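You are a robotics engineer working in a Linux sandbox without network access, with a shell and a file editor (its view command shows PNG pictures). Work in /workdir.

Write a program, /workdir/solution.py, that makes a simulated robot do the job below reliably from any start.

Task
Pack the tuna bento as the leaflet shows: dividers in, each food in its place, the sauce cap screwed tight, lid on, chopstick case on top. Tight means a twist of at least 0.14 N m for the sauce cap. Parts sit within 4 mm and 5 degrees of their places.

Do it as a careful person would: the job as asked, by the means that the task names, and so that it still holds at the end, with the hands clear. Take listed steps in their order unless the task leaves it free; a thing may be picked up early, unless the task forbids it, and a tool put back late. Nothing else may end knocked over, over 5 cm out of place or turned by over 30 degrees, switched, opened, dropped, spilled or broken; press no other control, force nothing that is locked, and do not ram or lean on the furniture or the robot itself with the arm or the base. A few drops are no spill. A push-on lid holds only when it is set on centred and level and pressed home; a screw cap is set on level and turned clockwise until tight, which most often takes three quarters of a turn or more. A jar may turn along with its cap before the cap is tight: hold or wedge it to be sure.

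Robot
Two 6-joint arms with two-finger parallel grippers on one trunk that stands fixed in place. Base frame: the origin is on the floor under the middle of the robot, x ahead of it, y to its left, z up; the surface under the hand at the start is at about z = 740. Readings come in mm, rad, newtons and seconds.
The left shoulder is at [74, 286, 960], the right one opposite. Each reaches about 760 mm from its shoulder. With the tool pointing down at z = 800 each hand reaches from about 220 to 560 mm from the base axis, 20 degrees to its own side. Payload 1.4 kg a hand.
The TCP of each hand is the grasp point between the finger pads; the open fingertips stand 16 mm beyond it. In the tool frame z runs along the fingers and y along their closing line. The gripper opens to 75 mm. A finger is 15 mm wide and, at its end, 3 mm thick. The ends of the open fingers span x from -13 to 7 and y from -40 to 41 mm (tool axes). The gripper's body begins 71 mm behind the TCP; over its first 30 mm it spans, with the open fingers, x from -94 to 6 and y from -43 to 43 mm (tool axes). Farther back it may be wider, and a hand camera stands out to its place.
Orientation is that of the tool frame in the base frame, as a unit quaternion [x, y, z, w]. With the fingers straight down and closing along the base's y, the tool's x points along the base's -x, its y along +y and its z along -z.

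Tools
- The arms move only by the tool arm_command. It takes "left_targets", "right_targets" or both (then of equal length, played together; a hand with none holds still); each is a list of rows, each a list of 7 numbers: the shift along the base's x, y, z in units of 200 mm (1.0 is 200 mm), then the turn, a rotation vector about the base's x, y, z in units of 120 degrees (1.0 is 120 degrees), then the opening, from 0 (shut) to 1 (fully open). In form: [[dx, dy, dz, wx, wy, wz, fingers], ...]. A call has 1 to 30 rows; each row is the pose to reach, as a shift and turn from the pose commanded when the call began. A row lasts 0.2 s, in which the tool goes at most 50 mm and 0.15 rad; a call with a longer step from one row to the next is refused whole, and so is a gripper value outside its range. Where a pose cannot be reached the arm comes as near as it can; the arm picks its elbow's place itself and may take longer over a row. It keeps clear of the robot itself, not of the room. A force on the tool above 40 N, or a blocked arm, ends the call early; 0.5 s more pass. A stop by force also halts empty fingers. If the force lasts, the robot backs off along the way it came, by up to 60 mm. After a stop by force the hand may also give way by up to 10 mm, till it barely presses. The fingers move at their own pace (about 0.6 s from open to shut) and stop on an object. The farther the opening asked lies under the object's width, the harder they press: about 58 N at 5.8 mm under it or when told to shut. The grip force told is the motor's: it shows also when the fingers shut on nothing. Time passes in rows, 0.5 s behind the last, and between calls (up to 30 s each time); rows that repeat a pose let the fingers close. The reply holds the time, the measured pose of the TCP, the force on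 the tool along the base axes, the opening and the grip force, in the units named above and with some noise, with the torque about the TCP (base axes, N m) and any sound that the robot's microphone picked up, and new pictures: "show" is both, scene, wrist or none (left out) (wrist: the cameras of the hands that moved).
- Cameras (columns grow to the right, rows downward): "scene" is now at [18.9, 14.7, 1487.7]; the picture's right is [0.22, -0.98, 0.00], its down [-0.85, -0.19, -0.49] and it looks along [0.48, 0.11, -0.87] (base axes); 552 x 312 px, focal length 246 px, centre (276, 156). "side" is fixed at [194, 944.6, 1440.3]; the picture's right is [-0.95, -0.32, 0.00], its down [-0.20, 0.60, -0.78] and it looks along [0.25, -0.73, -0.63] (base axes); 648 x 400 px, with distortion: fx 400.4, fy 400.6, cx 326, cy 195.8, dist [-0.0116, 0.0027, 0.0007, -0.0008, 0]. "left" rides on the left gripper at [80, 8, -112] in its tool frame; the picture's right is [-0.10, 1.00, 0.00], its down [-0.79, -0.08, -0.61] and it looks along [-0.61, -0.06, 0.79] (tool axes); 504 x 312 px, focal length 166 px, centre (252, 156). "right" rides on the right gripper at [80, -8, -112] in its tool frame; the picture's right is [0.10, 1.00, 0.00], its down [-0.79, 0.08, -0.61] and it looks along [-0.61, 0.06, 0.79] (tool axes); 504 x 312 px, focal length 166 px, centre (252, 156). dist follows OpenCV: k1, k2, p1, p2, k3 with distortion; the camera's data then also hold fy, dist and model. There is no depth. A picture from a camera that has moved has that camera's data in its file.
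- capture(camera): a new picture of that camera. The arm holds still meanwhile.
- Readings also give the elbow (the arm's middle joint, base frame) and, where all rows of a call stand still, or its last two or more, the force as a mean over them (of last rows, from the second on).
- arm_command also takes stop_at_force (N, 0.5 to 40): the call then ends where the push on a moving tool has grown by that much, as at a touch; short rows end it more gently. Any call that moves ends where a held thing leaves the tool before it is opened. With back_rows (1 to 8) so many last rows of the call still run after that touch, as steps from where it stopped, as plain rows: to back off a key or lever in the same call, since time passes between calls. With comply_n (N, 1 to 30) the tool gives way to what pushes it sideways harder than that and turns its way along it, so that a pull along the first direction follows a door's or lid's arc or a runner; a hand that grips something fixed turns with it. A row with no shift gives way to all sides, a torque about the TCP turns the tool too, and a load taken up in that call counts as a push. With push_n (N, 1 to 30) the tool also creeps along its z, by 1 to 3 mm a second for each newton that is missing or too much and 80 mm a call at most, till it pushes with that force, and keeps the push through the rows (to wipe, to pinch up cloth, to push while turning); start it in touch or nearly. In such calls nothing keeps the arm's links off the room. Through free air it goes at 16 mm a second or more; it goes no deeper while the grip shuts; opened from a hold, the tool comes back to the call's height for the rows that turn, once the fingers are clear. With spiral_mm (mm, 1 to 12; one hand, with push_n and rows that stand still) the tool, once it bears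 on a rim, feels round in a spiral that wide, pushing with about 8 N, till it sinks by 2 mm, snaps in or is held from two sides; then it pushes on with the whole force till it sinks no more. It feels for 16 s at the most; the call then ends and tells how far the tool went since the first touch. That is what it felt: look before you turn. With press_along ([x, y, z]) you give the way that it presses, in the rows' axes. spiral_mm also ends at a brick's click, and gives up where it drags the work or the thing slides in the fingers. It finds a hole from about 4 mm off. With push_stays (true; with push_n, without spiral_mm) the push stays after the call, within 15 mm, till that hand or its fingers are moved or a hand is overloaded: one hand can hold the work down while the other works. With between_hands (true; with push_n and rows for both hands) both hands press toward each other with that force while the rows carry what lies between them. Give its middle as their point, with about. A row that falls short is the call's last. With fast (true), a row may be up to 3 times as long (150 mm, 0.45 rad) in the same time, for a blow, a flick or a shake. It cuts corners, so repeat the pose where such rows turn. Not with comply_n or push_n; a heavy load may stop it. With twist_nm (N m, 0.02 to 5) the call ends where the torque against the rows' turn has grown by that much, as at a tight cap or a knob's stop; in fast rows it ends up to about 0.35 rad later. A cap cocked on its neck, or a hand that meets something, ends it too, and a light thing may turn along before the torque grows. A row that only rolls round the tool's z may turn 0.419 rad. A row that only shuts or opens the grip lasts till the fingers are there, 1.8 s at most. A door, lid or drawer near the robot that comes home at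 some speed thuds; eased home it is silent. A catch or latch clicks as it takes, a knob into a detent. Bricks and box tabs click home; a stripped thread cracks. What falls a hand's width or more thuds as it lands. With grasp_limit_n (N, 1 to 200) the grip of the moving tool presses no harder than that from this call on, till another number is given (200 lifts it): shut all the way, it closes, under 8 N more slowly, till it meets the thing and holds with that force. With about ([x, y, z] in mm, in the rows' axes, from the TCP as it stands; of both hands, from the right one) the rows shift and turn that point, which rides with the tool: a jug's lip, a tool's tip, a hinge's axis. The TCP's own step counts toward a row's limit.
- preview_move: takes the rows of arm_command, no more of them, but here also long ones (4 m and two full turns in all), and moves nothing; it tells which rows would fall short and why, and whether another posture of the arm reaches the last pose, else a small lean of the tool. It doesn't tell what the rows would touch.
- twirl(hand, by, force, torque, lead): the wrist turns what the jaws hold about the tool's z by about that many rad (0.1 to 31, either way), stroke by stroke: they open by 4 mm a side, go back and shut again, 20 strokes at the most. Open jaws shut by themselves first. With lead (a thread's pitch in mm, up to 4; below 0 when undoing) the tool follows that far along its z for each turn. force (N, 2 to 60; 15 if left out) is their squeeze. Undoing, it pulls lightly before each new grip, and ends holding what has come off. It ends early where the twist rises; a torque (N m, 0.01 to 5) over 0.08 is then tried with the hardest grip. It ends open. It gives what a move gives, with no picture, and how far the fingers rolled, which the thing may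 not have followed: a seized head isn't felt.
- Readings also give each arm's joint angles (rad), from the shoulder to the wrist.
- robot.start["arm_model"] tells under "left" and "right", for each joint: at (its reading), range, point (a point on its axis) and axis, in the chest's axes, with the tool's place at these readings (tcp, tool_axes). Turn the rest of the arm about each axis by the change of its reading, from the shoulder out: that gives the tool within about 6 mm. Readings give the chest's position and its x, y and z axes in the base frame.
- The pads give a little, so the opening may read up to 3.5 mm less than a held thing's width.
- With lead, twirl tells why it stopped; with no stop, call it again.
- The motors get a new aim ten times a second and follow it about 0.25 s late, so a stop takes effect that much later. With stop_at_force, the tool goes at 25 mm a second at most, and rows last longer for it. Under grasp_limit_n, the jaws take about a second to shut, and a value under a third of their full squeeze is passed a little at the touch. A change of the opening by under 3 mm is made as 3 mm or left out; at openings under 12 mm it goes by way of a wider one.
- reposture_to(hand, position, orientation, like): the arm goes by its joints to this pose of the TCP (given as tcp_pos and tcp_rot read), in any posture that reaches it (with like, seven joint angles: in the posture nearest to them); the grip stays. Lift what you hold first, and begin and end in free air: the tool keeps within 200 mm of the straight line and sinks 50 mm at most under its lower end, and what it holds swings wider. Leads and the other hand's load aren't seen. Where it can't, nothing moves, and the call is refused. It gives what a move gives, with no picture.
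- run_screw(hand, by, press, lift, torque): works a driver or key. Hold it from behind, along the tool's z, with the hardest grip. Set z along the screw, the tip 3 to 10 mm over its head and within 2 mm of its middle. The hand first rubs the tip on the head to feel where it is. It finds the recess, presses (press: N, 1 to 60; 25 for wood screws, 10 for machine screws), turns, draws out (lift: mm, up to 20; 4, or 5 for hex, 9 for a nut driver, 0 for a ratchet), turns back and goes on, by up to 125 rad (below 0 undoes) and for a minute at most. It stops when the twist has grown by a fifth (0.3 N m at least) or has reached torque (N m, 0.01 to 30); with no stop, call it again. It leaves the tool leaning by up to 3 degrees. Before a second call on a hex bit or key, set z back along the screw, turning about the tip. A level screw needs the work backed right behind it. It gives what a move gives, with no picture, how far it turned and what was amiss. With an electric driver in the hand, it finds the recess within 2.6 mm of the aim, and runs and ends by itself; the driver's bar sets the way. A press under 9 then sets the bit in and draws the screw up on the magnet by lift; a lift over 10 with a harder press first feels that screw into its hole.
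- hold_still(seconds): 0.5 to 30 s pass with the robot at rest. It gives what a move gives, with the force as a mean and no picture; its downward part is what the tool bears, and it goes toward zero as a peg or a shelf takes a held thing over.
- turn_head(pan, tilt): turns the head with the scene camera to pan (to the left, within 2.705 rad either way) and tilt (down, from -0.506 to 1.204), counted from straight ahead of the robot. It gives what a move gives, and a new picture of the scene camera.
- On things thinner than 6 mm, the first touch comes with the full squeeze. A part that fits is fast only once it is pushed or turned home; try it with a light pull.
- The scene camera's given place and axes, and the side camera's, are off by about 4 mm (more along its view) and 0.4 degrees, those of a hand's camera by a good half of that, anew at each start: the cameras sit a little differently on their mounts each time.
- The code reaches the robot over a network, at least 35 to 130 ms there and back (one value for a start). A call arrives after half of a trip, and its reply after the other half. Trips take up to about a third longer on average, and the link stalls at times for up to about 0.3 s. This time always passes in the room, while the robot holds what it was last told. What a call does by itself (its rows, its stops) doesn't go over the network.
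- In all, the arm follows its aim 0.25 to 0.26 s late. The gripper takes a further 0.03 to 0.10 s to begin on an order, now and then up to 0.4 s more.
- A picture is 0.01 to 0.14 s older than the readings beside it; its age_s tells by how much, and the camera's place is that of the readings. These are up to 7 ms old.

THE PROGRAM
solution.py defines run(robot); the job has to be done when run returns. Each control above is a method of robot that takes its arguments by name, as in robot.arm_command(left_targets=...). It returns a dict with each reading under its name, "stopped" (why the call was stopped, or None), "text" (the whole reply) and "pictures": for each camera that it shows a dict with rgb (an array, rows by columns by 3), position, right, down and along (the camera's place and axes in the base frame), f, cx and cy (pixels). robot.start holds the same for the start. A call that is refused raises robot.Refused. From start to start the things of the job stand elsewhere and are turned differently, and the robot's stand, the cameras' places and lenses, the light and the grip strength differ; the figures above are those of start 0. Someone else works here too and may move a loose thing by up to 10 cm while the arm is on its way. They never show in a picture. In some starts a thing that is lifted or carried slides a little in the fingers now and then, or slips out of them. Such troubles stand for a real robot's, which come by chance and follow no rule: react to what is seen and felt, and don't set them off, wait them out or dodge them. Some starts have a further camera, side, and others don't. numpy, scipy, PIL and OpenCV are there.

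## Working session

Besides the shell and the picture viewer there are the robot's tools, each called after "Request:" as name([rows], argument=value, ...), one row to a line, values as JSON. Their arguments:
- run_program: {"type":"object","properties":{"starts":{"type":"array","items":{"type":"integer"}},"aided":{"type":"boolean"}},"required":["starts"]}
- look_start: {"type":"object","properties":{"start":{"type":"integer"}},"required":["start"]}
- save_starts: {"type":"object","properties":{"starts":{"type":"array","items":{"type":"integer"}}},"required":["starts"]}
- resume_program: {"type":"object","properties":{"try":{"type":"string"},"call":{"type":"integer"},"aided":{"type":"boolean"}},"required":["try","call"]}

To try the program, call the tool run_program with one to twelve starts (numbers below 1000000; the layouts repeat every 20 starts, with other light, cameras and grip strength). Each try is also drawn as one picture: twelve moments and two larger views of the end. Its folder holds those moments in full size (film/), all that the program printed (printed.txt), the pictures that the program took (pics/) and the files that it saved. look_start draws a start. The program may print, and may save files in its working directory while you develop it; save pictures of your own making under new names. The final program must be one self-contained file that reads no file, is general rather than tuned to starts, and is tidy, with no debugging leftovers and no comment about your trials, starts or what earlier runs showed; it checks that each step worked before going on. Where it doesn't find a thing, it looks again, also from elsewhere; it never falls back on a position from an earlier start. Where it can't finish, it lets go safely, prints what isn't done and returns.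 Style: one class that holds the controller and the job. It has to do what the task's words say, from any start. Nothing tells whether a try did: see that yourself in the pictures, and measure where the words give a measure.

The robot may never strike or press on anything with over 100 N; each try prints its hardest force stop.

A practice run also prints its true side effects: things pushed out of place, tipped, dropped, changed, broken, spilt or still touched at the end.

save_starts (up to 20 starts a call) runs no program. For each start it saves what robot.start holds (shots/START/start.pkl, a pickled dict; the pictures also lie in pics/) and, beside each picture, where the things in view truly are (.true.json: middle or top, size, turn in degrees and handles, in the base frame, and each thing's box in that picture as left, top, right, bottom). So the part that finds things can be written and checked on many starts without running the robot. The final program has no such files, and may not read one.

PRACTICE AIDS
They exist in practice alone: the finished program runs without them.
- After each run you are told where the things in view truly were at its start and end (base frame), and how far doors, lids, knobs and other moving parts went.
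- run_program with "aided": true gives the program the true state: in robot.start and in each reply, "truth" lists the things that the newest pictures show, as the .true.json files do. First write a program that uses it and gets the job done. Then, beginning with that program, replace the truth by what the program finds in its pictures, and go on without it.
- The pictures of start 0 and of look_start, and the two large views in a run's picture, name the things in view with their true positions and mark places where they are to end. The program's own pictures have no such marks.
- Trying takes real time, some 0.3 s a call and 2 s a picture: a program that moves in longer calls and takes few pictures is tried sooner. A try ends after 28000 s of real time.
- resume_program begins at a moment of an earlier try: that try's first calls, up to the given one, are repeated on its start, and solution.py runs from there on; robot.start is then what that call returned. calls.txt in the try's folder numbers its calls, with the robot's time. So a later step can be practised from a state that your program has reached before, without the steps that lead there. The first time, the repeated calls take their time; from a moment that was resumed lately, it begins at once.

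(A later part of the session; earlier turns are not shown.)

```bash
cd /workdir && cat src/27_find.py
```

```text
    # ------------------------------------------------------------ finding

    def in_box(self, points):
        if self.box.pose is None or self.box.holder:
            return np.zeros(points.shape[:-1], bool)
        local = (points[..., :2] - self.box.pose[:2, 3]) @ self.box.pose[:2, :2]
        return (abs(local) < self.box.shape.half[:2]).all(-1)

    def box_level(self):
        """The height at which things rest within the box's outline: on its floor, or on its lid."""
        return BOARD_Z + 27.5 + (FLOOR_Z if self.box.shape.lined else LID_Z - 1)

    def beyond_board(self, points):
        """How far these points lie outside the board's edge."""
        local = (points[..., :2] - self.board[:2, 3]) @ self.board[:2, :2]
        return (abs(local) - BOARD_HALF[:2]).max(-1)

    def outward(self, point):
        return unit(self.beyond_board(point + np.eye(3)) - self.beyond_board(point))

    def resting(self, thing, pose, height):
        """The ways in which the thing may rest at about this place and turn: poses, each with its covariance."""
        sideways, yaw = 4 + thing.shape.half.max() / 30, min(0.2, 5 / thing.shape.half.max())
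        at = lambda level: shift(z=level + height - pose[2, 3]) @ pose
        flat = lambda level, up, tilt: (at(level), self.spread(thing, pose, sideways, up, tilt, yaw))
        if self.board is None:
            return [flat(BOARD_Z, 3, 0.025)]
        if thing is not self.box and self.in_box(pose[:3, 3]):
            floor = self.box_level()
            return [flat(floor, 0.5, 0.01), flat(floor + 6, 5, 0.3), flat(floor + 24, 8, 0.3)]
        beyond = self.beyond_board(pose[:3, 3])
        if not thing.shape.small:
            corners = self.beyond_board(carry(pose, corner_points(thing.shape, 50)))
            if corners.max() < 0 or corners.min() > 10:
                return [flat(BOARD_Z if beyond < 0 else TABLE_Z, 0.5, 0.003)]
            return [flat(BOARD_Z - 1 if beyond < 0 else TABLE_Z + 3, 2, 0.025)]
        outward = self.outward(pose[:3, 3])
        reach = (corner_points(thing.shape) @ pose[:3, :3].T @ outward).max()
        ways = [flat(BOARD_Z, 0.7, 0.01)] * bool(beyond < 8) + [flat(TABLE_Z, 0.7, 0.01)] * bool(beyond > reach - 8)
        edge, axis = shift(*(pose[:3, 3] - beyond * outward)[:2], BOARD_Z), np.cross([0, 0, 1], outward)
        for spans in ((1.25, 1.12), (1.65, 1.4)) * bool(-2 < beyond < reach + 16):
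            leaning, steeper = (edge @ twist(np.r_[0, 0, 0, np.arcsin(min(10 / (span * reach), 0.8)) * axis])
                                @ shift(*(span - 1) * reach * outward - pose[:3, 3] + [0, 0, height]) @ pose
                                for span in spans)
            step = untwist(inv(leaning) @ steeper)
            ways.append((leaning, self.spread(thing, leaning, 3.5, 1, 0.02, yaw) + np.outer(step, step)))
        return ways

    def perches(self, thing, pose, height):
        """The ways in which a dropped thing may lie or lean on top of the others that are at this place."""
        points, ways = carry(pose, corner_points(thing.shape)), []
        tops = [(middle[2, 3] + abs(middle[2, :3]) @ half) for middle, half, corner in self.solids([thing], room=False)
                if distances(points * [1, 1, 0] + [0, 0, middle[2, 3]], [(middle, half, corner)]).min() < 2]
        for top in np.unique(np.round(tops))[:2]:
            for sunk, up, tilt in ((0, 1.5, 0.03), (4, 3, 0.2)):
                perched = shift(z=top + height - sunk - pose[2, 3]) @ pose
                ways.append((perched, self.spread(thing, perched, 6, up, tilt, min(0.2, 5 / thing.shape.half.max()))))
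        return ways

    def variants(self, thing, pose, count):
        """The ways in which the thing may rest at about this pose, on any of its sides, lying in so many directions."""
        heading = np.arctan2(-pose[0, 1], pose[1, 1]) if thing.shape.small else yaw_of(pose)
        place, ways = shift(*pose[:2, 3]) @ turn(2, heading), []
        for way, (rest, height) in enumerate(resting_turns(thing.kind, thing.tumbled)):
            if not way or thing.tumbled or self.beyond_board(pose[:3, 3]) > 0:
                directions = 1 if abs(rest[2, 0]) < 0.5 else 2 if thing.shape.period else count
                for yaw in np.arange(directions) * 2 * np.pi / directions:
                    ways += self.resting(thing, place @ turn(2, yaw) @ rest, height)[:2 if way else None]
                    ways += self.perches(thing, place @ turn(2, yaw) @ rest, height) if thing.tumbled else []
        return ways

    def rated(self, sights, thing, pose, cov):
        """The best pose near this one, with how much the views that show it best speak for it."""
        def clarity(view, to_camera, _):
            points = carry(to_camera @ pose, thing.shape.points[::8])
            return np.mean(look_up(view, project(view, points))[1] * (points[:, 2] > 30))**3 / norm(points.mean(0))

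        fits, weights, shape = [], np.array([clarity(*sight) for sight in sights]), looks(thing.kind, pose)
        for k in np.argsort(-weights)[:min(3, (weights > 0.3 * weights.max()).sum())]:
            view, to_camera, blocks = sights[k]
            seen, area, share = search(view, shape, to_camera @ pose, cov, blocks, self.rng)
            fits.append((weights[k], area, share, outline_share(view, shape, seen, blocks), inv(to_camera) @ seen))
        if not fits:
            return SimpleNamespace(outline=0)
        weights, *figures, poses = (np.array(column) for column in zip(*fits))
        area, share, outline = np.average(figures, 1, weights)
        pose = poses[np.argmax(weights * figures[2] * figures[1].clip(0.01))]
        if thing is self.lid:  # its thin, glossy frame may take on any shade, so the outline counts most
            area, share = 1e4 * outline**2, 0.3 + 0.15 * share
        return SimpleNamespace(kind=thing.kind, pose=pose, cov=cov, share=share, outline=outline,
                               merit=area * share * outline * (0.8 if tilt_of(pose) > 1 else 1))

    def candidates(self, views, thing, region, count):
        """Where in the region (least x and y, greatest x and y) a thing of this kind may be, the likeliest first."""
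        sights, found = [], []
        ground = np.stack(np.meshgrid(np.arange(*region[::2], CELL), np.arange(*region[1::2], CELL), BOARD_Z,
                                      indexing='ij'), -1)[:, :, 0]
        if thing.shape.small:
            ground[..., 2] += (TABLE_Z - BOARD_Z) * (self.beyond_board(ground) / 20).clip(0, 1)
        ground[self.in_box(ground), 2] = self.box_level()
        for view in views:
            camera = self.camera(view)
            into, half = blocks = self.blocks(camera, [thing])
            mask = (half[:, :2].min(1) < 50) | (not thing.shape.small)
            into, half = into[mask], half[mask]
            if self.leaflet:
                into, half = np.r_[into, [inv(self.leaflet[0]) @ camera]], np.r_[half, [self.leaflet[1]]]
            sights.append((covered(view, (into, half)), inv(camera), blocks))
        for way, (rest, height) in enumerate(resting_turns(thing.kind, thing.tumbled)):
            top = ground + [0, 0, 2 * height - 4 if thing.shape.small else height]
            for match in matches(sights, looks(thing.kind, rest), rest, top, count):
                if not way or thing.tumbled or self.beyond_board(match[:3, 3]) > 0:
                    ways = self.variants(thing, match, 2)
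                    ways += [(pose, cov + leaning(thing.shape)) for pose, cov in ways
                             if thing.tumbled and not thing.shape.small]
                    found += [self.rated(sights, thing, *each) for each in ways]
        found = [each for each in found if each.outline > 0.3 and each.share * each.outline > (0.02 if thing.shape.lined else 0.06)]
        return sorted(found, key=lambda each: -each.merit)

    def forget(self, thing):
        if thing.pose is not None:
            rolled = bool(thing.kind in NARROW and tilt_of(self.where(thing)) > 1)
            thing.heading, thing.ambiguous = self.where(thing)[:3, 2 * rolled], thing.ambiguous or rolled
        thing.ambiguous = thing.ambiguous or thing.tumbled and thing.kind in NARROW
        thing.pose, thing.holder, thing.seated = None, None, False

    def vacant(self, thing, pose):
        depth, across, _ = (inv(self.leaflet[0]) @ pose)[:3, 3] if self.leaflet else (-99, 0, 0)
        free = distances(carry(pose, corner_points(thing.shape) * 0.5), self.solids(room=False)).min() > 0
        return free and (depth < -12 or abs(across) > 275)

    def identify(self, views, things, region):
        """Gives these things the free places that suit them best in the views; returns those that got none."""
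        missing, found = list(things), []
        for thing in missing:
            self.forget(thing)
        for kind in sorted({thing.kind for thing in missing}):
            alike = [thing for thing in missing if thing.kind == kind]
            found += self.candidates(views, alike[0], region, len(alike) + 3)
        for each in sorted(found, key=lambda each: -each.merit):
            thing = next((thing for thing in missing if thing.kind == each.kind), None)
            if thing is not None and self.vacant(thing, each.pose):
                inside = thing is not self.box and self.in_box(each.pose[:3, 3])
                flip = turn(2, thing.shape.period * (each.pose[:3, 0] @ thing.heading < 0))
                axes = np.kron(np.eye(2), flip[:3, :3])
                self.assume(thing, each.pose @ flip, axes.T @ each.cov @ axes, 'box' if inside else None)
                self.noted(thing, each, found)
                missing = [other for other in missing if other is not thing]
        return missing

    def noted(self, thing, each, found):
        pass

    def look_over(self, hand, points, heights, count):
        """Pictures that show these points from near by and from several sides."""
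        self.use(hand)
        arm, views = self.arms[hand], []
        tools, shows = self.outlooks(hand, points, heights)
        eyes = (tools @ CAMERA_MOUNT[hand])[:, :3, 3]
        rays, q = points - eyes[:, None], self.joints_for(hand, tools)
        worth = shows * np.minimum(160 / norm(rays, axis=2), 1) * (-4 * unit(rays)[..., 2] - 2.5).clip(0, 1)
        rays = unit(rays)
        for _ in range(3 * count):
            gain = lambda some: worth[some].sum(1) * (1 - 0.08 * abs(q[some] - arm.q).max(1))
            best = np.argsort(-gain(np.arange(len(q))))[:40]
            if len(views) == count or not worth[best].any():
                break
            blocks = self.blocks(without=[thing for thing in self.things if thing.shape.small])
            clear = self.clearance(tools[best], self.bulk(hand, 75)) > arm.margin
            worth[best] *= clear[:, None] * ~np.array([hidden(eye, points, blocks) for eye in eyes[best]])
            best = best[np.argmax(gain(best))]
            if worth[best].any() and self.travel(hand, q[best], 75):
                views.append(self.picture(hand))
                self.take_bearings(views[-1])
                worth *= np.where(worth[best] > 0, 0.6 * (1 - (rays * rays[best]).sum(2).clip(0)**6), 1)
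            worth[best] = 0
        return views

    def take_bearings(self, view):
        """Whatever large things the view shows keep the arm's errors known."""
        for thing in self.known():
            near = norm((self.where(thing) - self.camera(view))[:3, 3]) < (650 if thing is self.box else 330)
            if near and not (thing.shape.small or thing.doubtful or thing.holder) and self.shown(view, thing) > 0.5:
                self.observe(view, thing)

    def nearer_hand(self, point):
        return 'left' if point[1] > 0 else 'right'

    def views_round(self, thing, pose, radius):
        """Pictures that show the thing if it is within this radius of the pose, and that area's bounds."""
        point, count = pose[:3, 3], 2 + (radius > 50)
        extent, low = (radius, 800) if thing.shape.small else (radius + 100, 890)
        spots = np.c_[tuple(grid(*(np.linspace(-0.7, 0.7, 4) * extent + point[k] for k in (0, 1)), [BOARD_Z + 25]))]
        if thing in self.dividers and radius < 50:
            spots, low, count = carry(pose @ shift(z=5), corner_points(thing.shape, 60)), 825, 3
        views = self.look_over(self.nearer_hand(point), spots, (low, low + 60 + radius / 2), count)
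        return views, np.r_[point[:2] - radius, point[:2] + radius]

    def look_for(self, thing, pose, radius):
        """Looks for the thing within this radius of the pose, and tells how well the pictures bear it out."""
        views, region = self.views_round(thing, pose, radius)
        ways = self.variants(thing, thing.pose, 1) if thing is self.box and thing.pose is not None else []
        if views and not self.identify(views, [thing], region):
            ways += self.variants(thing, self.where(thing), 12)
            ways += [(self.where(thing), leaning(thing.shape) / 4)] * (thing.tumbled and thing in self.dividers)
        self.examined = thing
        merit = self.choose(views, thing, ways) if views else 0
        if merit and fallen(thing.kind, self.where(thing)):
            pose = self.where(thing)
            if sum(slots_fit(view, thing.kind, inv(self.camera(view)) @ pose) for view in views) < 0:
                self.assume(thing, pose @ turn(0, np.pi), leaning(thing.shape) / 25, thing.holder)
        return merit

    def table_views(self, count):
        """Pictures of the whole working area, and that area's bounds."""
        x, y = self.board[:2, 3]
        region = np.array([x - 210, y - 560, x + 230, y + 680])
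        spots = np.c_[tuple(grid(np.arange(*region[::2], 55), np.arange(*region[1::2], 55), [BOARD_Z + 15]))]
        sides = {'left': spots[:, 1] > y - 60, 'right': spots[:, 1] < y}
        return [view for hand in SIDE for view in self.look_over(hand, spots[sides[hand]], (900, 1010), count)], region

    def likely_spots(self, thing, views, region):
        spots = []
        for each in self.candidates(views, thing, region, 6) if views else []:
            if self.vacant(thing, each.pose) and all(norm((each.pose - spot)[:3, 3]) > 25 for spot in spots):
                spots.append(each.pose)
        return spots

    def leads(self, thing):
        """Where to look for the thing, within what radius and how sure to be of it: where it was, then round about,
        then all over the table.  Wood and lacquer may pass for tuna, which therefore has to be seen better."""
        sure = 0.38 if thing.kind == 'tuna' else 0.3
        if thing.pose is not None:
            pose, slight = self.where(thing), thing.shape.small or thing in self.dividers
            yield pose, 30 if slight else 140, sure
            if slight:
                for spot in self.likely_spots(thing, *self.views_round(thing, pose, 140))[:2]:
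                    yield spot, 30, sure
        for needed in (sure, 0.3):
            for spot in self.likely_spots(thing, *self.table_views(5))[:4]:
                yield spot, 30, needed
            thing.tumbled = True

    def locate(self, thing):
        """Makes sure where an unknown or doubtful thing is."""
        if thing.holder in SIDE or thing.pose is not None and not thing.doubtful:
            return
        if any(self.held('left') is each for each in (self.box, self.lid)):
            self.unload('left')
        for pose, radius, needed in self.leads(thing):
            if self.look_for(thing, pose, radius) > needed:
                thing.doubtful = False
                return
            self.forget(thing)
        thing.ignored = True
        raise RuntimeError(f'the {thing.kind} is not to be found')

    def survey(self):
        """Finds the box and the dividers' rack from the head, learns the arms' errors there, then finds the rest."""
        for hand in SIDE:
            self.park(hand)
        rack = SimpleNamespace(kind='rack', shape=SHAPES['rack'], tumbled=False)
        for pan, tilt in ((0.1, 1.05), (0.4, 0.95), (-0.2, 0.95), (0.1, 0.8)):
            views = [self.view_of('scene', self.robot.turn_head(pan=pan, tilt=tilt)['pictures']['scene'])]
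            if not self.identify(views, [self.box], (200, -400, 800, 600)):
                racks = self.candidates(views, rack, (200, -400, 800, 600), 4)
                if racks:
                    break
        else:
            raise RuntimeError('the box and the dividers are not to be found')
        slot = shift(*racks[0].pose[:2, 3], BOARD_Z + 17) @ turn(2, wrap(yaw_of(racks[0].pose) + np.pi / 2, np.pi))
        self.set_room(slot @ shift(38))
        pose = slot @ shift(38) @ turn(2, np.pi / 2)
        head_error = np.zeros((len(self.cov), 2))
        for thing, pose, yaw in ((self.dividers[0], pose, 0.02), (self.box, self.box.pose, 0.04)):
            pose = shift(*pose[:2, 3], BOARD_Z + thing.shape.half[2]) @ turn(2, yaw_of(pose))
            self.assume(thing, pose, self.spread(thing, pose, 4, 0.5, 0.003, yaw))
            head_error[thing.rows[:3]] = 8 * pose[:2, :3].T
        self.cov += head_error @ head_error.T
        for hand in SIDE:
            self.calibrate(hand)
            self.set_room(self.dividers[0].pose @ turn(2, -np.pi / 2))
            for divider, y in zip(self.dividers[1:], (38, 76)):
                pose = self.dividers[0].pose @ shift(y=y)
                self.assume(divider, pose, self.spread(divider, pose, 4, 0.5, 0.004, 0.015))
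        views, region = self.table_views(5)
        self.set_room(self.dividers[0].pose @ turn(2, -np.pi / 2))
        self.identify(views, [self.lid, self.case], region)
        self.identify(views, [thing for thing in self.things if thing.shape.small], region)
        for thing in self.known([self.box] + self.dividers):
            thing.doubtful = self.beyond_board(thing.pose[:3, 3]) > -14 or thing is self.pot
            across = thing.pose[:3, 0] @ self.outward(thing.pose[:3, 3])
            if thing.kind == 'rice ball' and thing.doubtful and abs(across) > 0.45:
                self.assume(thing, *self.resting(thing, levelled(thing.shape, thing.pose)[0] @ turn(2, np.pi * (across < 0)), 14.5)[0])
                thing.ambiguous = True
```

```bash
cd /workdir && cat src/18_grips.py; sed -n 1,161p src/10_shapes.py | grep -n 'rice\|def \|REST\|NARROW' ; python tmp/v4.py -k2 057_626:648 057_626:654 057_626:656 057_626:721 2>&1 | tail -3
```

```text
# ---------------------------------------------------------------- grips and places

HOVER = 55.0
FINE = np.array([1.0, 1.0, 1.5, 0.02, 0.02, 0.02])
PITCHES = np.array([-45, -35, -25, -16, -8, 0, 8, 16, 25, 33, 40, 45, 48]) * DEG
# Where things are taken if not across their middle: x, y, z, the hand's heading, width, depth of the tips, cost.
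HANDLES = {
    'box': [(0, y, 20, heading, 4.6, 16, 0) for y in (-85.8, 85.8) for heading in (0, 180)]
    + [(x, y, 20, heading, 4.6, 16, 0.8) for x in (-121.5, 121.5) for y in (-25, 25) for heading in (90, 270)],
    'divided box': [(0, y, 20, heading, 4.6, 16, 0) for y in (-85.8, 85.8) for heading in (0, 180)],
    'long divider': [(34, 0, 13, 180, 5, 16, 0), (-34, 0, 13, 0, 5, 16, 0)],
    'short divider': [(x, 0, 13, heading, 5, 16, 0.5 * ((x > 0) == (heading == 0)))
                      for x in (-24, 24) for heading in (0, 180)],
    'lid': [(0, 0, 5, heading, 33, 3.5, 0) for heading in (0, 180)]
    + [(0, y, 5, heading, 3.6, 3.5, 3) for y in (-14.7, 14.7) for heading in (0, 180)],
    'case': [(side * x, 0, 0, heading, 22, 4, cost) for side, heading in ((1, 0), (-1, 180))
             for x, cost in ((0, 0), (60, 0.5), (85, 1.4), (-60, 1.7), (-85, 2.4))],
    'closed pot': [(0, 0, 12, heading, 38.8, 3.5, 0) for heading in range(0, 360, 15)],
}
SQUEEZE = {'box': 58, 'divided box': 58, 'long divider': 58, 'short divider': 58, 'lid': 30, 'case': 25, 'pot': 15,
           'cap': 45, 'closed pot': 30}
SOFT_SQUEEZE = 1.2
TENDER = ('tuna', 'omelette')
CAPPED = ('cap', 'closed pot')
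# Things that look the same on their side, and the width below which they lie so between the pads.
NARROW = {'rice ball': 29.85, 'omelette': 24.0}
# The leaflet's places: x to the right and y to the back for someone who faces the gold fan, and the turn.
PLACES = {'long divider': [(0, 0, 0)], 'short divider': [(-40.2, 0, 90), (40.2, 0, 90)],
          'tuna': [(-24.5, 43, 0), (24.5, 43, 0), (0, 43, 0)], 'omelette': [(64, 43, 0), (98, 43, 0)],
          'rice ball': [(-99, 43, 0), (-63, 43, 0)], 'ginger cup': [(18.75, -43, 0)], 'bean cup': [(-18.75, -43, 0)],
          'roll': [(-99, -43, 0), (-63, -43, 0)], 'pot': [(81, -43, 0)], 'lid': [(0, 0, 0)], 'case': [(0, 0, 0)]}
# The left arm's joint angles at which it shows the pot to the right hand, and the twist that it gives the cap.
SHOWING, TIGHT = np.array([-0.35, 0.52, 1.7, 0.15, -0.55, 0]), 0.2


def resting_frame(shape, pose):
    """The turn, in a thing's own frame, whose z is the axis that points most nearly up."""
    up = pose[2, :3]
    if abs(up[2]) > norm(up[:2]):
        return turn(1, np.pi * (up[2] < 0))
    heading = np.arctan2(up[1], up[0])
    return turn(2, np.round(heading / (np.pi / 2)) * np.pi / 2 if shape.period else heading) @ turn(1, np.pi / 2)


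def levelled(shape, pose):
    """The pose set level on the side that is lowest, with the middle at z = 0, and the middle's height over that side."""
    rest = resting_frame(shape, pose)
    level = shift(*pose[:2, 3]) @ turn(2, yaw_of(pose @ rest)) @ inv(rest)
    return level, abs(level[2, :3]) @ shape.half if shape.period else shape.half[2 * int(abs(level[2, 2]) > 0.5)]


def handles(kind, pose):
    """Where a thing that lies like this can be taken: poses in its frame whose y is the closing line, and for
    each the width, the depth of the fingertips, the cost, and how far along and up the grip may be shifted."""
    shape = SHAPES[kind]
    rest = resting_frame(shape, pose) if shape.small else np.eye(4)
    half = abs(rest[:3, :3].T) @ shape.half if shape.period else np.roll(shape.half, int(abs(rest[2, 2]) < 0.5))
    circular = not shape.period and abs(rest[2, 2]) > 0.5
    if fallen(kind, pose):
        rest = inv(pose) @ shift(*pose[:3, 3]) @ turn(2, yaw_of(pose))
        width, low = abs(pose[2, 1:3]) @ [34, 5], -17 * abs(pose[2, 2])
        rows = [(x, 0, max(low + x * pose[2, 0], BOARD_Z + 2.3 - pose[2, 3]), 180 * (x < 0), width, 1, 0, 0, 0)
                for x in np.outer([-1, 1], [25, 62, half[0] - 22, half[0] - 9]).ravel()]
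    elif kind in HANDLES and (shape.period or circular):
        rows = [row + (0, 0) for row in HANDLES[kind]]
    else:
        deepest = max(half[2] - 4.5, 3)
        rows = [(0, 0, 0, heading, 2 * half[int(heading % 180 == 0)], depth, 0.1 * (deepest - depth),
                 max(half[int(heading % 180 > 0)] - 9, 0) * (not circular), 0.3 * half[2])
                for heading in range(0, 360, 15 if circular else 90) for depth in {deepest, 3, 0.5}]
    x, y, z, heading, *figures = np.array(rows).T
    return rest @ shift(x, y, z) @ turn(2, heading * DEG), np.array(figures).T


def grip_poses(anchors, figures, draws):
    """The tool's poses for grips at these handles, the same once the pads have set the thing straight between
    them, and their costs.  A draw is pitch, skew, incline and the shares of the shifts along and up."""
    (_, depth, cost, along, rise), (pitch, skew, incline, *shares) = figures.T, draws.T
    corner = (7 * abs(np.sin(pitch)) - depth * (1 - np.cos(pitch))).clip(0) * (rise == 0)
    along, rise = along * shares[0], rise * shares[1]
    anchors, hand = anchors @ shift(along, 0, rise + corner), turn(1, pitch) @ FLIP @ shift(2.5, 0, depth - 16)
    return (anchors @ turn(2, skew) @ turn(0, incline) @ hand, anchors @ turn(0, incline / 2 * (rise > 0)) @ hand,
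            cost + 1.2 * abs(pitch) + 4 * abs(skew) + 4 * abs(incline) + 0.15 * rise
            + np.interp(abs(along), [0, 8, 16], [0, 0.5, 4.5]))


def backed(tools, distance):
    """The tool's poses drawn upward by this distance, in the plane of its fingers."""
    way = unit([0, 0, 1] - tools[..., :3, 1] * tools[..., 2:3, 1]) * np.asarray(distance)[..., None]
    return shift(*np.moveaxis(way, -1, 0)) @ tools


def either_way(poses, costs):
    """The goals for a large thing that may have these poses or be turned end for end."""
    return lambda grip: (np.r_[poses, poses @ turn(2, np.pi)], np.r_[costs, costs])

23:          'black lacquer': ('black', 'grey'), 'rice': ('white', 'grey'),
29:def solid(rings, place=np.eye(4), traced=None, posts=slice(None)):
55:def block(x, y, r, z, material, place=np.eye(4), bevel=0.0):
62:def disc(*profile, **edges):
66:def shape(solids, half, period, boxes=None, count=360, lined=False, panes=(), sharp=False, brim=None):
88:def frame_boxes(x, y, wall, low, high):
94:def cup(material):
99:def divider(x, y=0, top='lacquer'):
104:def open_box(*dividers):
114:def lid(z=0.0):
124:def rice_ball():
128:    return shape([solid([ring + ('black' if k == 5 else 'rice',) for k, ring in enumerate(rings)],
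147:    'rice ball': rice_ball(),
```

View /workdir/tmp/a.png

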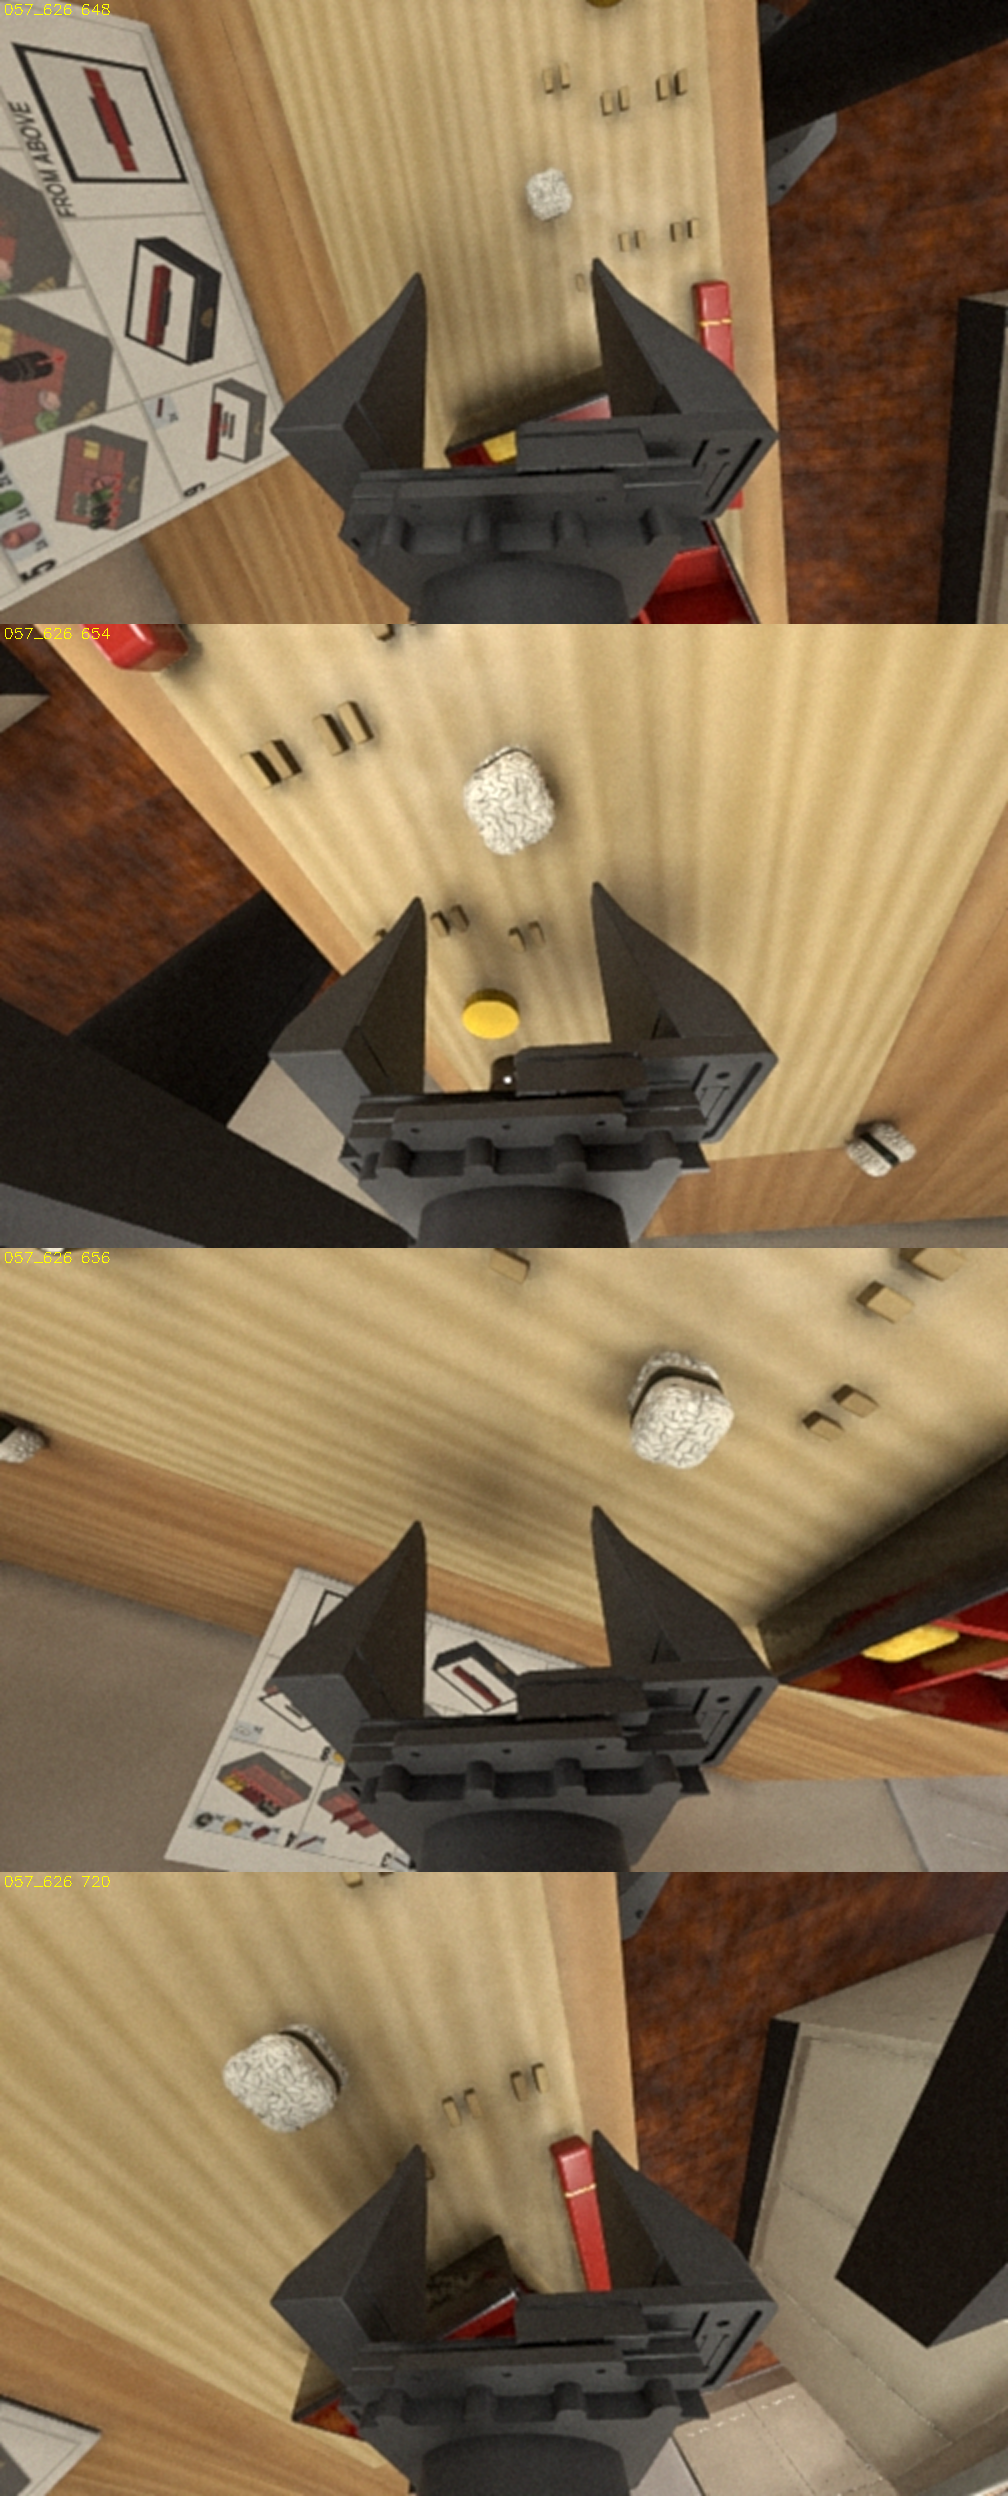

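```bash
cd /workdir && sed -n 120,161p src/10_shapes.py; grep -n 'def resting_turns' -A16 src/*.py; grep -n 'def fallen' -A4 src/*.py
```

```text
                 (123.5, 88, 27.5 if z else 11), np.pi, frame_boxes(123.5, 88, 10, -27.5 if z else -8, z - 1) + rails, 900,
                 panes=[((0, 0, z - 6), (118, 83, 5))], sharp=True)


def rice_ball():
    end = [(0, 0, 0, 24), (7, 6, 5, 24), (12, 11, 8, 22), (14.7, 13.7, 9.5, 18), (15.5, 14.5, 10, 12),
           (14.8, 13.8, 10, 5)]
    rings = [(x, y, r, -z) for x, y, r, z in end] + end[::-1]
    return shape([solid([ring + ('black' if k == 5 else 'rice',) for k, ring in enumerate(rings)],
                        turn(0, np.pi / 2))], (15.5, 24, 14.5), np.pi, brim=4)


FLOOR_Z, LID_Z = -17.5, 32.5
SHAPES = {
    'box': open_box(),
    'divided box': open_box((117.5, 2.5, 0), (2.5, 82, -40.2), (2.5, 82, 40.2)),
    'lid': lid(),
    'closed box': lid(LID_Z),
    'long divider': shape([divider(117.5)], (117.5, 2.5, 17), np.pi),
    'short divider': shape([divider(82)], (82, 2.5, 17), np.pi),
    **{f'fallen {size} divider': shape([block(x, 17, 0, 2.5, 'lacquer', turn(0, np.pi / 2))], (x, 2.5, 17), np.pi,
                                       sharp=True) for size, x in (('long', 117.5), ('short', 82))},
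    'rack': shape([divider(x, y, 'lacquer side') for x, y in ((117.5, 38), (82, 0), (82, -38))], (117.5, 40, 17),
                  2 * np.pi, count=900),
    'tuna': shape([solid([(0, 0, 0, -8, 'seared'), (11, 22, 2, -8, 'seared'), (11, 22, 2, 8, 'glazed fat'),
                          (7.5, 18.5, 0.5, 8, 'glazed flesh'), (0, 0, 0, 8, 'glazed flesh')])], (11, 22, 8), np.pi),
    'omelette': shape([block(13, 21, 5, 11, 'yellow', bevel=1.5)], (13, 21, 11), np.pi),
    'rice ball': rice_ball(),
    'roll': shape([disc((0, -12, 'black'), (16, -12, 'black'), (16, 12, 'white'), (5.5, 12, 'green'), (0, 12, 'green'))],
                  (16, 16, 12), 0),
    'bean cup': cup('green'),
    'ginger cup': cup('pink'),
    'pot': shape([disc((0, -14.5, 'mirror'), (17.8, -14.5, 'mirror'), (17.8, 5, 'mirror'), (15.8, 14.5, 'mirror'),
                       posts=slice(2)),
                  disc((15.8, 8, 'mirror'), (15.8, 14.5, 'sauce'), (0, 14.5, 'sauce'))], (18, 18, 14.5), 0),
    'closed pot': shape([disc((0, -16.8, 'mirror'), (17.8, -16.8, 'mirror'), (17.8, 7.2, 'yellow'), (19.4, 7.2, 'yellow'),
                              (19.4, 16.8, 'yellow'), (0, 16.8, 'yellow'), traced=[1, 3, 4])], (19.4, 19.4, 16.8), 0),
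    'cap': shape([block(19.4, 19.4, 19.4, 4.8, 'yellow')], (19.4, 19.4, 4.8), 0),
    'case': shape([block(100, 11, 2, 9, 'lacquer', bevel=1.5)], (100, 11, 9), np.pi, sharp=True),
}


src/17_match.py:10:def resting_turns(kind, tumbled):
src/17_match.py-11-    """The ways in which a thing may lie, upright first, each with the height of its middle.
src/17_match.py-12-
src/17_match.py-13-    Things that look alike from above and below, or from all sides, have fewer ways that can be told apart.
src/17_match.py-14-    """
src/17_match.py-15-    shape = SHAPES[kind]
src/17_match.py-16-    x, y, z = shape.half
src/17_match.py-17-    ways = [(np.eye(4), z)]
src/17_match.py-18-    if shape.small and kind not in ('rice ball', 'omelette', 'cap'):
src/17_match.py-19-        ways += [(turn(1, np.pi / 2), x)] + [(turn(1, np.pi), z)] * (tumbled and kind != 'roll')
src/17_match.py-20-    if kind.endswith('divider') and tumbled:
src/17_match.py-21-        ways += [(turn(0, np.pi / 2), y)]
src/17_match.py-22-    return ways
src/17_match.py-23-
src/17_match.py-24-
src/17_match.py-25-def fallen(kind, pose):
src/17_match.py-26-    return kind.endswith('divider') and tilt_of(pose) > 0.8
src/17_match.py:25:def fallen(kind, pose):
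src/17_match.py-26-    return kind.endswith('divider') and tilt_of(pose) > 0.8
src/17_match.py-27-
src/17_match.py-28-
src/17_match.py-29-def looks(kind, pose):
```

```bash
cd /workdir && sed -n 1,330p src/40_job.py
```

```text
    # ------------------------------------------------------------ putting things in their places

    def sits(self, thing):
        return thing.seated and not thing.doubtful

    def misfit(self, thing):
        """How far a thing in the box is from its place: sideways, in height, and by tilt or turn in degrees."""
        off = inv(thing.place) @ thing.pose
        turned = abs(wrap(yaw_of(off), thing.shape.period)) if thing.shape.period else 0
        return np.array([norm(off[:2, 3]), abs(off[2, 3]), max(tilt_of(off), turned) / DEG])

    def overhead(self, thing):
        """The tool's pose that has the camera straight over the thing, and shows it and most of the box."""
        heading, pitch, height = grid(np.arange(24) * np.pi / 12, [0.15, 0.35], [222, 250])
        tools = (shift(*self.where(thing)[:2, 3], BOARD_Z + height + 20 * (thing is self.case))
                 @ turn(2, heading) @ turn(1, pitch) @ FLIP @ shift(*-CAMERA_MOUNT['left'][:3, 3]))
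        rim = carry(self.where(self.box), corner_points(self.box.shape, 20))
        shows = in_sight('left', tools, rim[rim[:, 2] > BOARD_Z + 30]).mean(1)
        if thing is self.case:
            shows += 2 * in_sight('left', tools, carry(self.where(thing), corner_points(thing.shape, 60))).all(1)
        way = abs(self.rough_joints('left', tools) - self.arms['left'].q) @ [1, 1, 1, 1, 1, 0.3]
        costs = self.awkwardness('left', tools) + 0.4 * way - 3 * shows
        return tools[np.argmin(costs + (15 - self.clearance(tools, self.bulk('left', 75))).clip(0))]

    def inspect(self, things):
        """Looks straight down on each of these things in the box, and judges whether it is in its place.

        One that was found there before is judged a little more mildly.
        """
        for thing in things:
            self.reach('left', self.overhead(thing), 75)
            view = self.look('left', [self.box])
            self.check_dividers(view)
            flat = self.where(self.box) @ shift(*thing.pose[:2, 3], thing.place[2, 3]) @ turn(2, yaw_of(thing.pose))
            seen, contrast = centre_on(view, thing.shape, inv(self.camera(view)) @ flat)
            if contrast > 0.115 and thing.kind not in ('pot', 'case'):
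                self.assume(thing, self.camera(view) @ seen, self.spread(thing, flat, 0.4, 0.3, 0.005, 0.012), 'box')
            else:
                self.loosen(thing, 2, 2.5 if thing is self.case else 0.3, 0.01, 1.5 / thing.shape.half.max())
                thing.doubtful = thing.tumbled = not self.confirm(view, thing)
            limits = [6, 3, 6] if thing.kind == 'pot' else [3.3, 5.5, 3.9] if thing.seated else [2.8, 5.5, 3.2]
            thing.seated = (self.misfit(thing) < limits).all()

    def check_dividers(self, view):
        """Only their joints hold the short dividers, so a push may swivel them."""
        for divider in self.dividers[1:] * (self.box.kind == 'divided box'):
            angle = swivel(view, inv(self.camera(view)) @ self.where(self.box) @ divider.place)
            if abs(angle) > 3.5 * DEG and divider.tries < 3:
                divider.pose, divider.seated = divider.place @ turn(2, angle), False

    def square_up(self, divider):
        """Takes a swivelled divider by the top of one end and turns it back, then checks on what stands beside it."""
        self.unload('left')
        grips = turn(2, np.array([0, np.pi])) @ shift(-62, 0, 27) @ FLIP
        tools = self.where(self.box) @ np.array([[divider.pose], [divider.place]]) @ grips
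        room = self.clearance(tools, hand_points(20), [divider])
        grip = grips[np.argmin((self.awkwardness('left', tools) + 0.3 * (6 - room).clip(0)).sum(0))]
        at = lambda pose, up: self.where(self.box) @ shift(z=up) @ pose @ grip
        divider.tries += 1
        self.reach('left', at(divider.pose, HOVER), 20)
        self.look('left', [self.box])
        for up in (16, 0):
            self.approach('left', at(divider.pose, up), 30)
            self.aim('left', lambda: at(divider.pose, up), [self.box], FINE * 1.3)
        self.fingers('left', 0, grasp_limit_n=15)
        self.approach('left', at(divider.place, 0), 10)
        self.aim('left', lambda: at(divider.place, 0), [self.box])
        self.fingers('left', 16)
        self.withdraw('left')
        divider.pose, divider.seated = divider.place, True
        self.inspect([thing for thing in self.packed if thing.shape.small and self.sits(thing)])

    def leeway(self, thing, goal, reach, heights):
        """The goal, shifted along the box by up to this much to where the thing has most room on its way down."""
        steps = np.linspace(-reach, reach, 17)
        poses = self.where(self.box) @ shift(steps, 0, np.array(heights)[:, None]) @ goal
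        room = distances(carry(poses, corner_points(thing.shape)), self.solids([thing], floor=False)).min((0, 2))
        return shift(steps[np.argmax(np.minimum(room, 9) - 0.1 * abs(steps))]) @ goal

    def come_over(self, thing, goal, up, tolerance=FINE):
        """Brings the load to this height over its goal in the box, and aims it there."""
        self.reach('left', self.over('left', goal, 'box', max(up + 10, 62)))
        view = self.look_at_load('left', [self.box])
        self.look_round(view, (self.where(self.box) @ goal)[:3, 3], [thing])
        self.approach('left', self.over('left', goal, 'box', up))
        self.aim('left', lambda: self.over('left', goal, 'box', up), [self.box, thing], tolerance)

    def lay_in(self, thing, goal):
        """Sets a food, a cup or the pot on the floor of the box.  One that touches down early has slid in the fingers."""
        self.come_over(thing, self.leeway(thing, goal, 8, [8, 25, 42]), 40, FINE * [1, 1, 2, 1.5, 1.5, 1])
        self.approach('left', self.over('left', self.leeway(thing, goal, 8, [8, 25]), 'box', 9), 35)
        goal = self.leeway(thing, goal, 0.8, [8])
        self.look('left', others=[self.box])
        height = lambda: (self.where(thing) - self.where(self.box) @ goal)[2, 3]
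        if height() < 14:
            self.settle('left', self.over('left', goal, 'box', 9), FINE * [1.3, 1.3, 3, 2, 2, 2], 3)
            self.approach('left', self.over('left', goal, 'box', 2.5), 20)
        if height() > 12:
            thing.pose = inv(self.tool('left')) @ shift(z=-9) @ self.where(thing)
            self.withdraw('left')
            self.stand(thing)
            raise RuntimeError(f'the {thing.kind} does not get down to its place')
        up = height() if height() > 6 else 2.5
        self.aim('left', lambda: self.over('left', goal, 'box', up), [self.box], FINE * [0.9, 0.9, 1.5, 1.3, 1.3, 1])
        self.release('left', goal, 'box', 2)
        self.inspect([thing] + [other for other in self.packed if other.shape.small and self.sits(other)
                                and norm((other.place - thing.place)[:2, 3]) < 45])

    def offsets(self, thing, goal):
        """How far each corner of the load is from where it would be at the goal, along the goal's axes."""
        self.look_at_load('left', [self.box])
        corners = corner_points(thing.shape)
        return carry(inv(self.where(self.box) @ goal) @ self.where(thing), corners) - corners

    def work_in(self, divider, goal, up):
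        """Lowers the divider to this height over its goal, or pushes it home if that is below 0.
        Where it catches on a rib, both its ends are wiggled under a light push."""
        self.approach('left', self.over('left', goal, 'box', up), 25)
        for width in (4, 7, 10, None):
            top = self.offsets(divider, goal)[:, 2].max()
            if top < max(up + 5, 3.5):
                return
            if width is None:
                divider.misses += 1
                raise RuntimeError(f'the {divider.kind} does not go in')
            along, one, other = width * np.sin(np.outer([2, 1, 1.5], np.linspace(0, 4 * np.pi, 37)))
            poses = goal @ shift(along / 3, (one + other) / 2) @ turn(2, (one - other) / (2 * divider.shape.half[0]))
            self.follow('left', self.joints_for('left', self.over('left', poses, 'box', top - 9)))
            self.loosen(self.box, 1.5, 0, 0, 0.015)
            self.approach('left', self.over('left', goal, 'box', up), 25)

    def slot_in(self, divider, goal):
        if self.obscure(divider, 'left'):
            self.reach('left', shift(z=30) @ self.arms['left'].lifted)
            self.look_at_load('left')
        self.come_over(divider, goal, 52)
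        self.approach('left', self.over('left', goal, 'box', 38), 25)
        self.aim('left', lambda: self.over('left', goal, 'box', 38), [self.box], FINE * [0.8, 0.6, 1, 1, 0.6, 0.4])
        for up in (20, 6, -16):
            self.work_in(divider, goal, up)
        self.approach('left', self.over('left', goal, 'box', 0), 25)
        if abs(self.offsets(divider, goal)[:, 1]).max() > 4.5:
            raise RuntimeError(f'the {divider.kind} stands beside its slot')
        self.release('left', goal, 'box', 1)
        self.assume(divider, self.where(self.box) @ goal, np.diag(FINE**2) / 4, 'box')
        divider.seated = True
        if all(each.seated for each in self.dividers):
            self.box.kind, self.box.shape = 'divided box', SHAPES['divided box']

    def press_on(self, lid, goal):
        """The lid hides the rim and fits closely: one corner is hooked in first and draws the box into line."""
        corner, hinge = np.array([118.6, 83.1, -5]), unit(np.array([-118.6, 83.1, 0]))

        def hooked(tilt, along, up):
            pose = goal @ shift(*corner + [along, along, 0]) @ twist(np.r_[0, 0, 0, tilt * hinge]) @ shift(*-corner)
            return self.over('left', pose, 'box', up)

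        self.reach('left', self.over('left', goal @ shift(-80 * np.sign(lid.pose[0, 0])), 'box', 62))
        self.look_at_load('left', [self.box])
        self.come_over(lid, goal, 55, FINE * 2)
        self.approach('left', hooked(0.07, -3, 14))
        self.settle('left', hooked(0.07, -3, 14), FINE * [0.8, 0.8, 1, 0.5, 0.4, 0.4])
        for step in ((0.07, -3, -1), (0.07, 4, -1), (0, 4, -2), (0, 0, -6)):
            self.approach('left', hooked(*step), 15)
        self.play('left', [self.arms['left'].command] * 25, push_n=28, press_along=[0, 0, -1])
        self.regain_command('left')
        if (inv(self.where(self.box) @ goal) @ self.where(lid))[2, 3] > 2.5:
            raise RuntimeError('the lid does not go home')
        self.release('left', goal, 'box', 1)
        for thing in self.things:
            if thing.holder == 'box':
                thing.pose, thing.holder, thing.ignored = None, None, True
        self.box.kind, self.box.shape, self.packed = 'closed box', SHAPES['closed box'], []
        self.loosen(self.box, 3, 0, 0, 0.02)
        self.look('left', [self.box])

    def lay_on(self, case, goal):
        """One long edge of the case goes in between the rails first, and leans on one of them while the rest follows."""
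        def rolled(angle, aside, up):
            pose = goal @ shift(0, side * (11 + aside), -9) @ turn(0, -side * angle) @ shift(0, -side * 11, 9)
            return self.over('left', pose, 'box', up)

        side = np.sign((inv(self.where(self.box) @ goal) @ [60, 300, 960, 1])[1])
        self.come_over(case, goal, 26, FINE * 2)
        self.approach('left', rolled(0.25, -3.5, 17), 30)
        self.aim('left', lambda: rolled(0.25, -3.5, 17), [self.box], FINE * [1, 1.2, 1.2, 1.5, 0.7, 0.7], 2)
        for step in ((0.25, -3.5, 6.5), (0.25, 3, 6.5), (0, 3, 5), (0, 0, 1)):
            self.approach('left', rolled(*step), 15)
        self.release('left', goal, 'box', 1.5)
        self.inspect([case])

    # ------------------------------------------------------------ the sauce cap

    def stroke(self, goal):
        """The cap's poses, clockwise, through the longest turn that the wrist can make at this goal."""
        goals = shift(*goal[:3, 3]) @ turn(2, np.arange(0, 2 * np.pi, 0.1))
        tools = self.over('left', goals, 'box', 0)
        costs, roll = self.awkwardness('left', tools), inverse('left', tools)[:, 5]
        easy = [k for k in np.argsort(-roll) if costs[k] < max(1.6, costs.min() + 1)]
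        arc = max(np.split(easy, np.flatnonzero(np.diff(roll[easy]) < -0.3) + 1), key=len)
        if len(arc) < 8:
            raise RuntimeError('the wrist cannot turn the cap there')
        return goals[arc]

    def sees_pot(self, goal):
        """Holds the cap over its goal, so that the camera looks past it, and tells whether the pot stands below."""
        self.reach('left', self.over('left', goal, 'box', 62) @ shift(x=-25))
        view = self.look_at_load('left', [self.box])
        for spread in (2, 7):
            self.loosen(self.pot, spread)
            if self.confirm(view, self.pot):
                return True
        return False

    def set_on(self, arc):
        """Hooks the cap's skirt over the neck on one side, draws the pot into line with it, and levels it.
        Returns a short piece of the arc that begins there."""
        def hooked(tilt, aside, up):
            pose = shift(*(self.pot.pose - arc[0])[:2, 3]) @ arc[first] @ heading
            return self.over('left', pose @ shift(0, side * aside) @ turn(0, -side * tilt) @ inv(heading), 'box', up)

        heading = turn(2, yaw_of(inv(self.cap.pose) @ FLIP))
        first, side = grid(np.arange(max(len(arc) - 17, 1)), [-1, 1])
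        tools = np.array([hooked(0.25, 5.5, 16), hooked(0.25, 5.5, 0), hooked(0, -5, -3)])
        hand = carry(tools, hand_points(self.arms['left'].width)[:, :3])
        room = distances(hand, self.solids([self.cap, self.pot])).min((0, 2))
        best = np.argmin(self.awkwardness('left', tools).max(0) + 0.4 * (9 - room).clip(0) + 0.01 * first)
        first, side = first[best], side[best]
        self.reach('left', self.over('left', arc[first], 'box', 45))
        self.approach('left', hooked(0.25, 5.5, 16))
        self.aim('left', lambda: hooked(0.25, 5.5, 9), [self.box], FINE * [1, 1, 1, 2, 2, 3])
        for step in ((0.25, 5.5, 0), (0.25, -1, 0), (0, -1, -5)):
            self.approach('left', hooked(*step), 15)
        return arc[first:first + 18]

    def turn_down(self, arc):
        """Turns what the left hand holds along the arc, pressing so that the pot doesn't turn along too soon."""
        self.approach('left', self.over('left', arc[0], 'box', -22), 40)
        self.follow('left', self.joints_for('left', self.over('left', arc, 'box', -22)))
        self.approach('left', self.over('left', arc[-1], 'box', -3))
        self.withdraw('left', 65)

    def reshape_pot(self, kind):
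        """The pot counts as one thing with its cap while that is on it."""
        pot = self.pot
        rise = shift(z=SHAPES[kind].half[2] - pot.shape.half[2])
        pot.kind, pot.shape, pot.place = kind, SHAPES[kind], pot.place @ rise

    def close_pot(self):
        """Fetches the cap and turns it onto the pot's thread.  It has caught once the pot comes up with it."""
        cap, pot = self.cap, self.pot
        cap.place = shift(z=19.3) @ pot.place
        if self.fetch(cap) is None:
            return
        arc = self.stroke(cap.place)
        seen = self.sees_pot(arc[0])
        if seen and self.misfit(pot)[0] < 14:
            self.capping = True
            self.turn_down(self.set_on(arc))
        elif self.capping:
            self.reshape_pot('closed pot')
            self.assume(pot, self.where(cap) @ shift(z=-12), self.cov[np.ix_(cap.rows, cap.rows)], 'left')
            cap.pose, cap.holder, cap.ignored = None, None, True
            self.capping = pot.seated = False
            if not seen:
                self.reach('left', self.over('left', shift(z=-12) @ arc[0], 'box', 45))
                self.turn_down(shift(z=-12) @ arc)
        else:
            pot.doubtful = True

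    def cap_came_off(self):
        cap, pot = self.cap, self.pot
        self.assume(cap, self.where(pot) @ shift(z=12), self.cov[np.ix_(pot.rows, pot.rows)], 'left')
        self.reshape_pot('pot')
        self.assume(pot, self.where(self.box) @ pot.place, np.diag(FINE**2), 'box')
        pot.doubtful = pot.tumbled = True
        raise RuntimeError('the pot does not hang on the cap')

    def seal_pot(self):
        """One step towards having the pot in its place with the cap tight; True once it is so."""
        if self.pot.kind == 'closed pot' and not self.tight:
            self.tight = self.tighten()
        elif self.fill() and not self.tight:
            self.close_pot()
        return self.tight and all(map(self.sits, self.packed))

    def tighten(self):
        """Lifts the pot by its cap; the right hand holds it while the left one twists.  True once the cap is tight."""
        pot = self.pot
        if self.fetch(pot) is None:
            return False
        self.reach('left', forward('left', SHOWING))
        self.look_at_load('left')
        axis = shift(z=-12) @ turn(2, yaw_of(inv(pot.pose) @ FLIP)) @ FLIP
        body = self.where(pot) @ axis
        turned = lambda angle: body @ turn(2, angle) @ inv(axis) @ inv(pot.pose)
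        grip = lambda back, lower=0: (self.where(pot) @ axis @ turn(2, -0.9) @ turn(1, -np.pi / 2)
                                      @ shift(2.5 + lower, 0, -9 - back))
        self.approach('left', turned(-0.8))
        self.travel('right', self.joints_for('right', grip(130)), 62)
        try:
            for back, lower in ((60, 0), (30, 0), (0, 0), (0, 3), (0, 6)):
                self.approach('right', grip(back, lower))
                self.aim('right', lambda: grip(back, lower), [pot], FINE * (1.3 + back / 30), 2)
                if not back and self.hold_pot():
                    return self.twist_tight(turned)
            raise RuntimeError('the right hand does not find the pot under the cap')
        finally:
            self.fingers('right', 62)
            self.slide('right', self.tool('right') @ shift(z=-130), 90)

    def hold_pot(self):
        """Closes the right hand on the pot.  It opens again if it meets the cap, which is wider."""
        width = self.fingers('right', 0, grasp_limit_n=30)
        if width < 5:
            self.cap_came_off()
        if not 30 < width < 35.9:
            self.fingers('right', 62)
        return 30 < width < 35.9

    def twist_tight(self, turned):
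        """Twists stroke by stroke, till the torque has stopped the wrist twice at about the same angle."""
        stops = 0
        for _ in range(14):
            start = untwist(inv(turned(0)) @ self.tool('left'))[5]
            path = self.joints_for('left', turned(np.arange(start + 0.02, 0.1, 0.02)[:28]))
            stopped = not self.follow('left', path, twist_nm=TIGHT)
            now = untwist(inv(turned(0)) @ self.tool('left'))[5]
            stops = stops + 1 if stopped and (not stops or now - start < 0.2) else int(stopped)
            if stops == 2:
```

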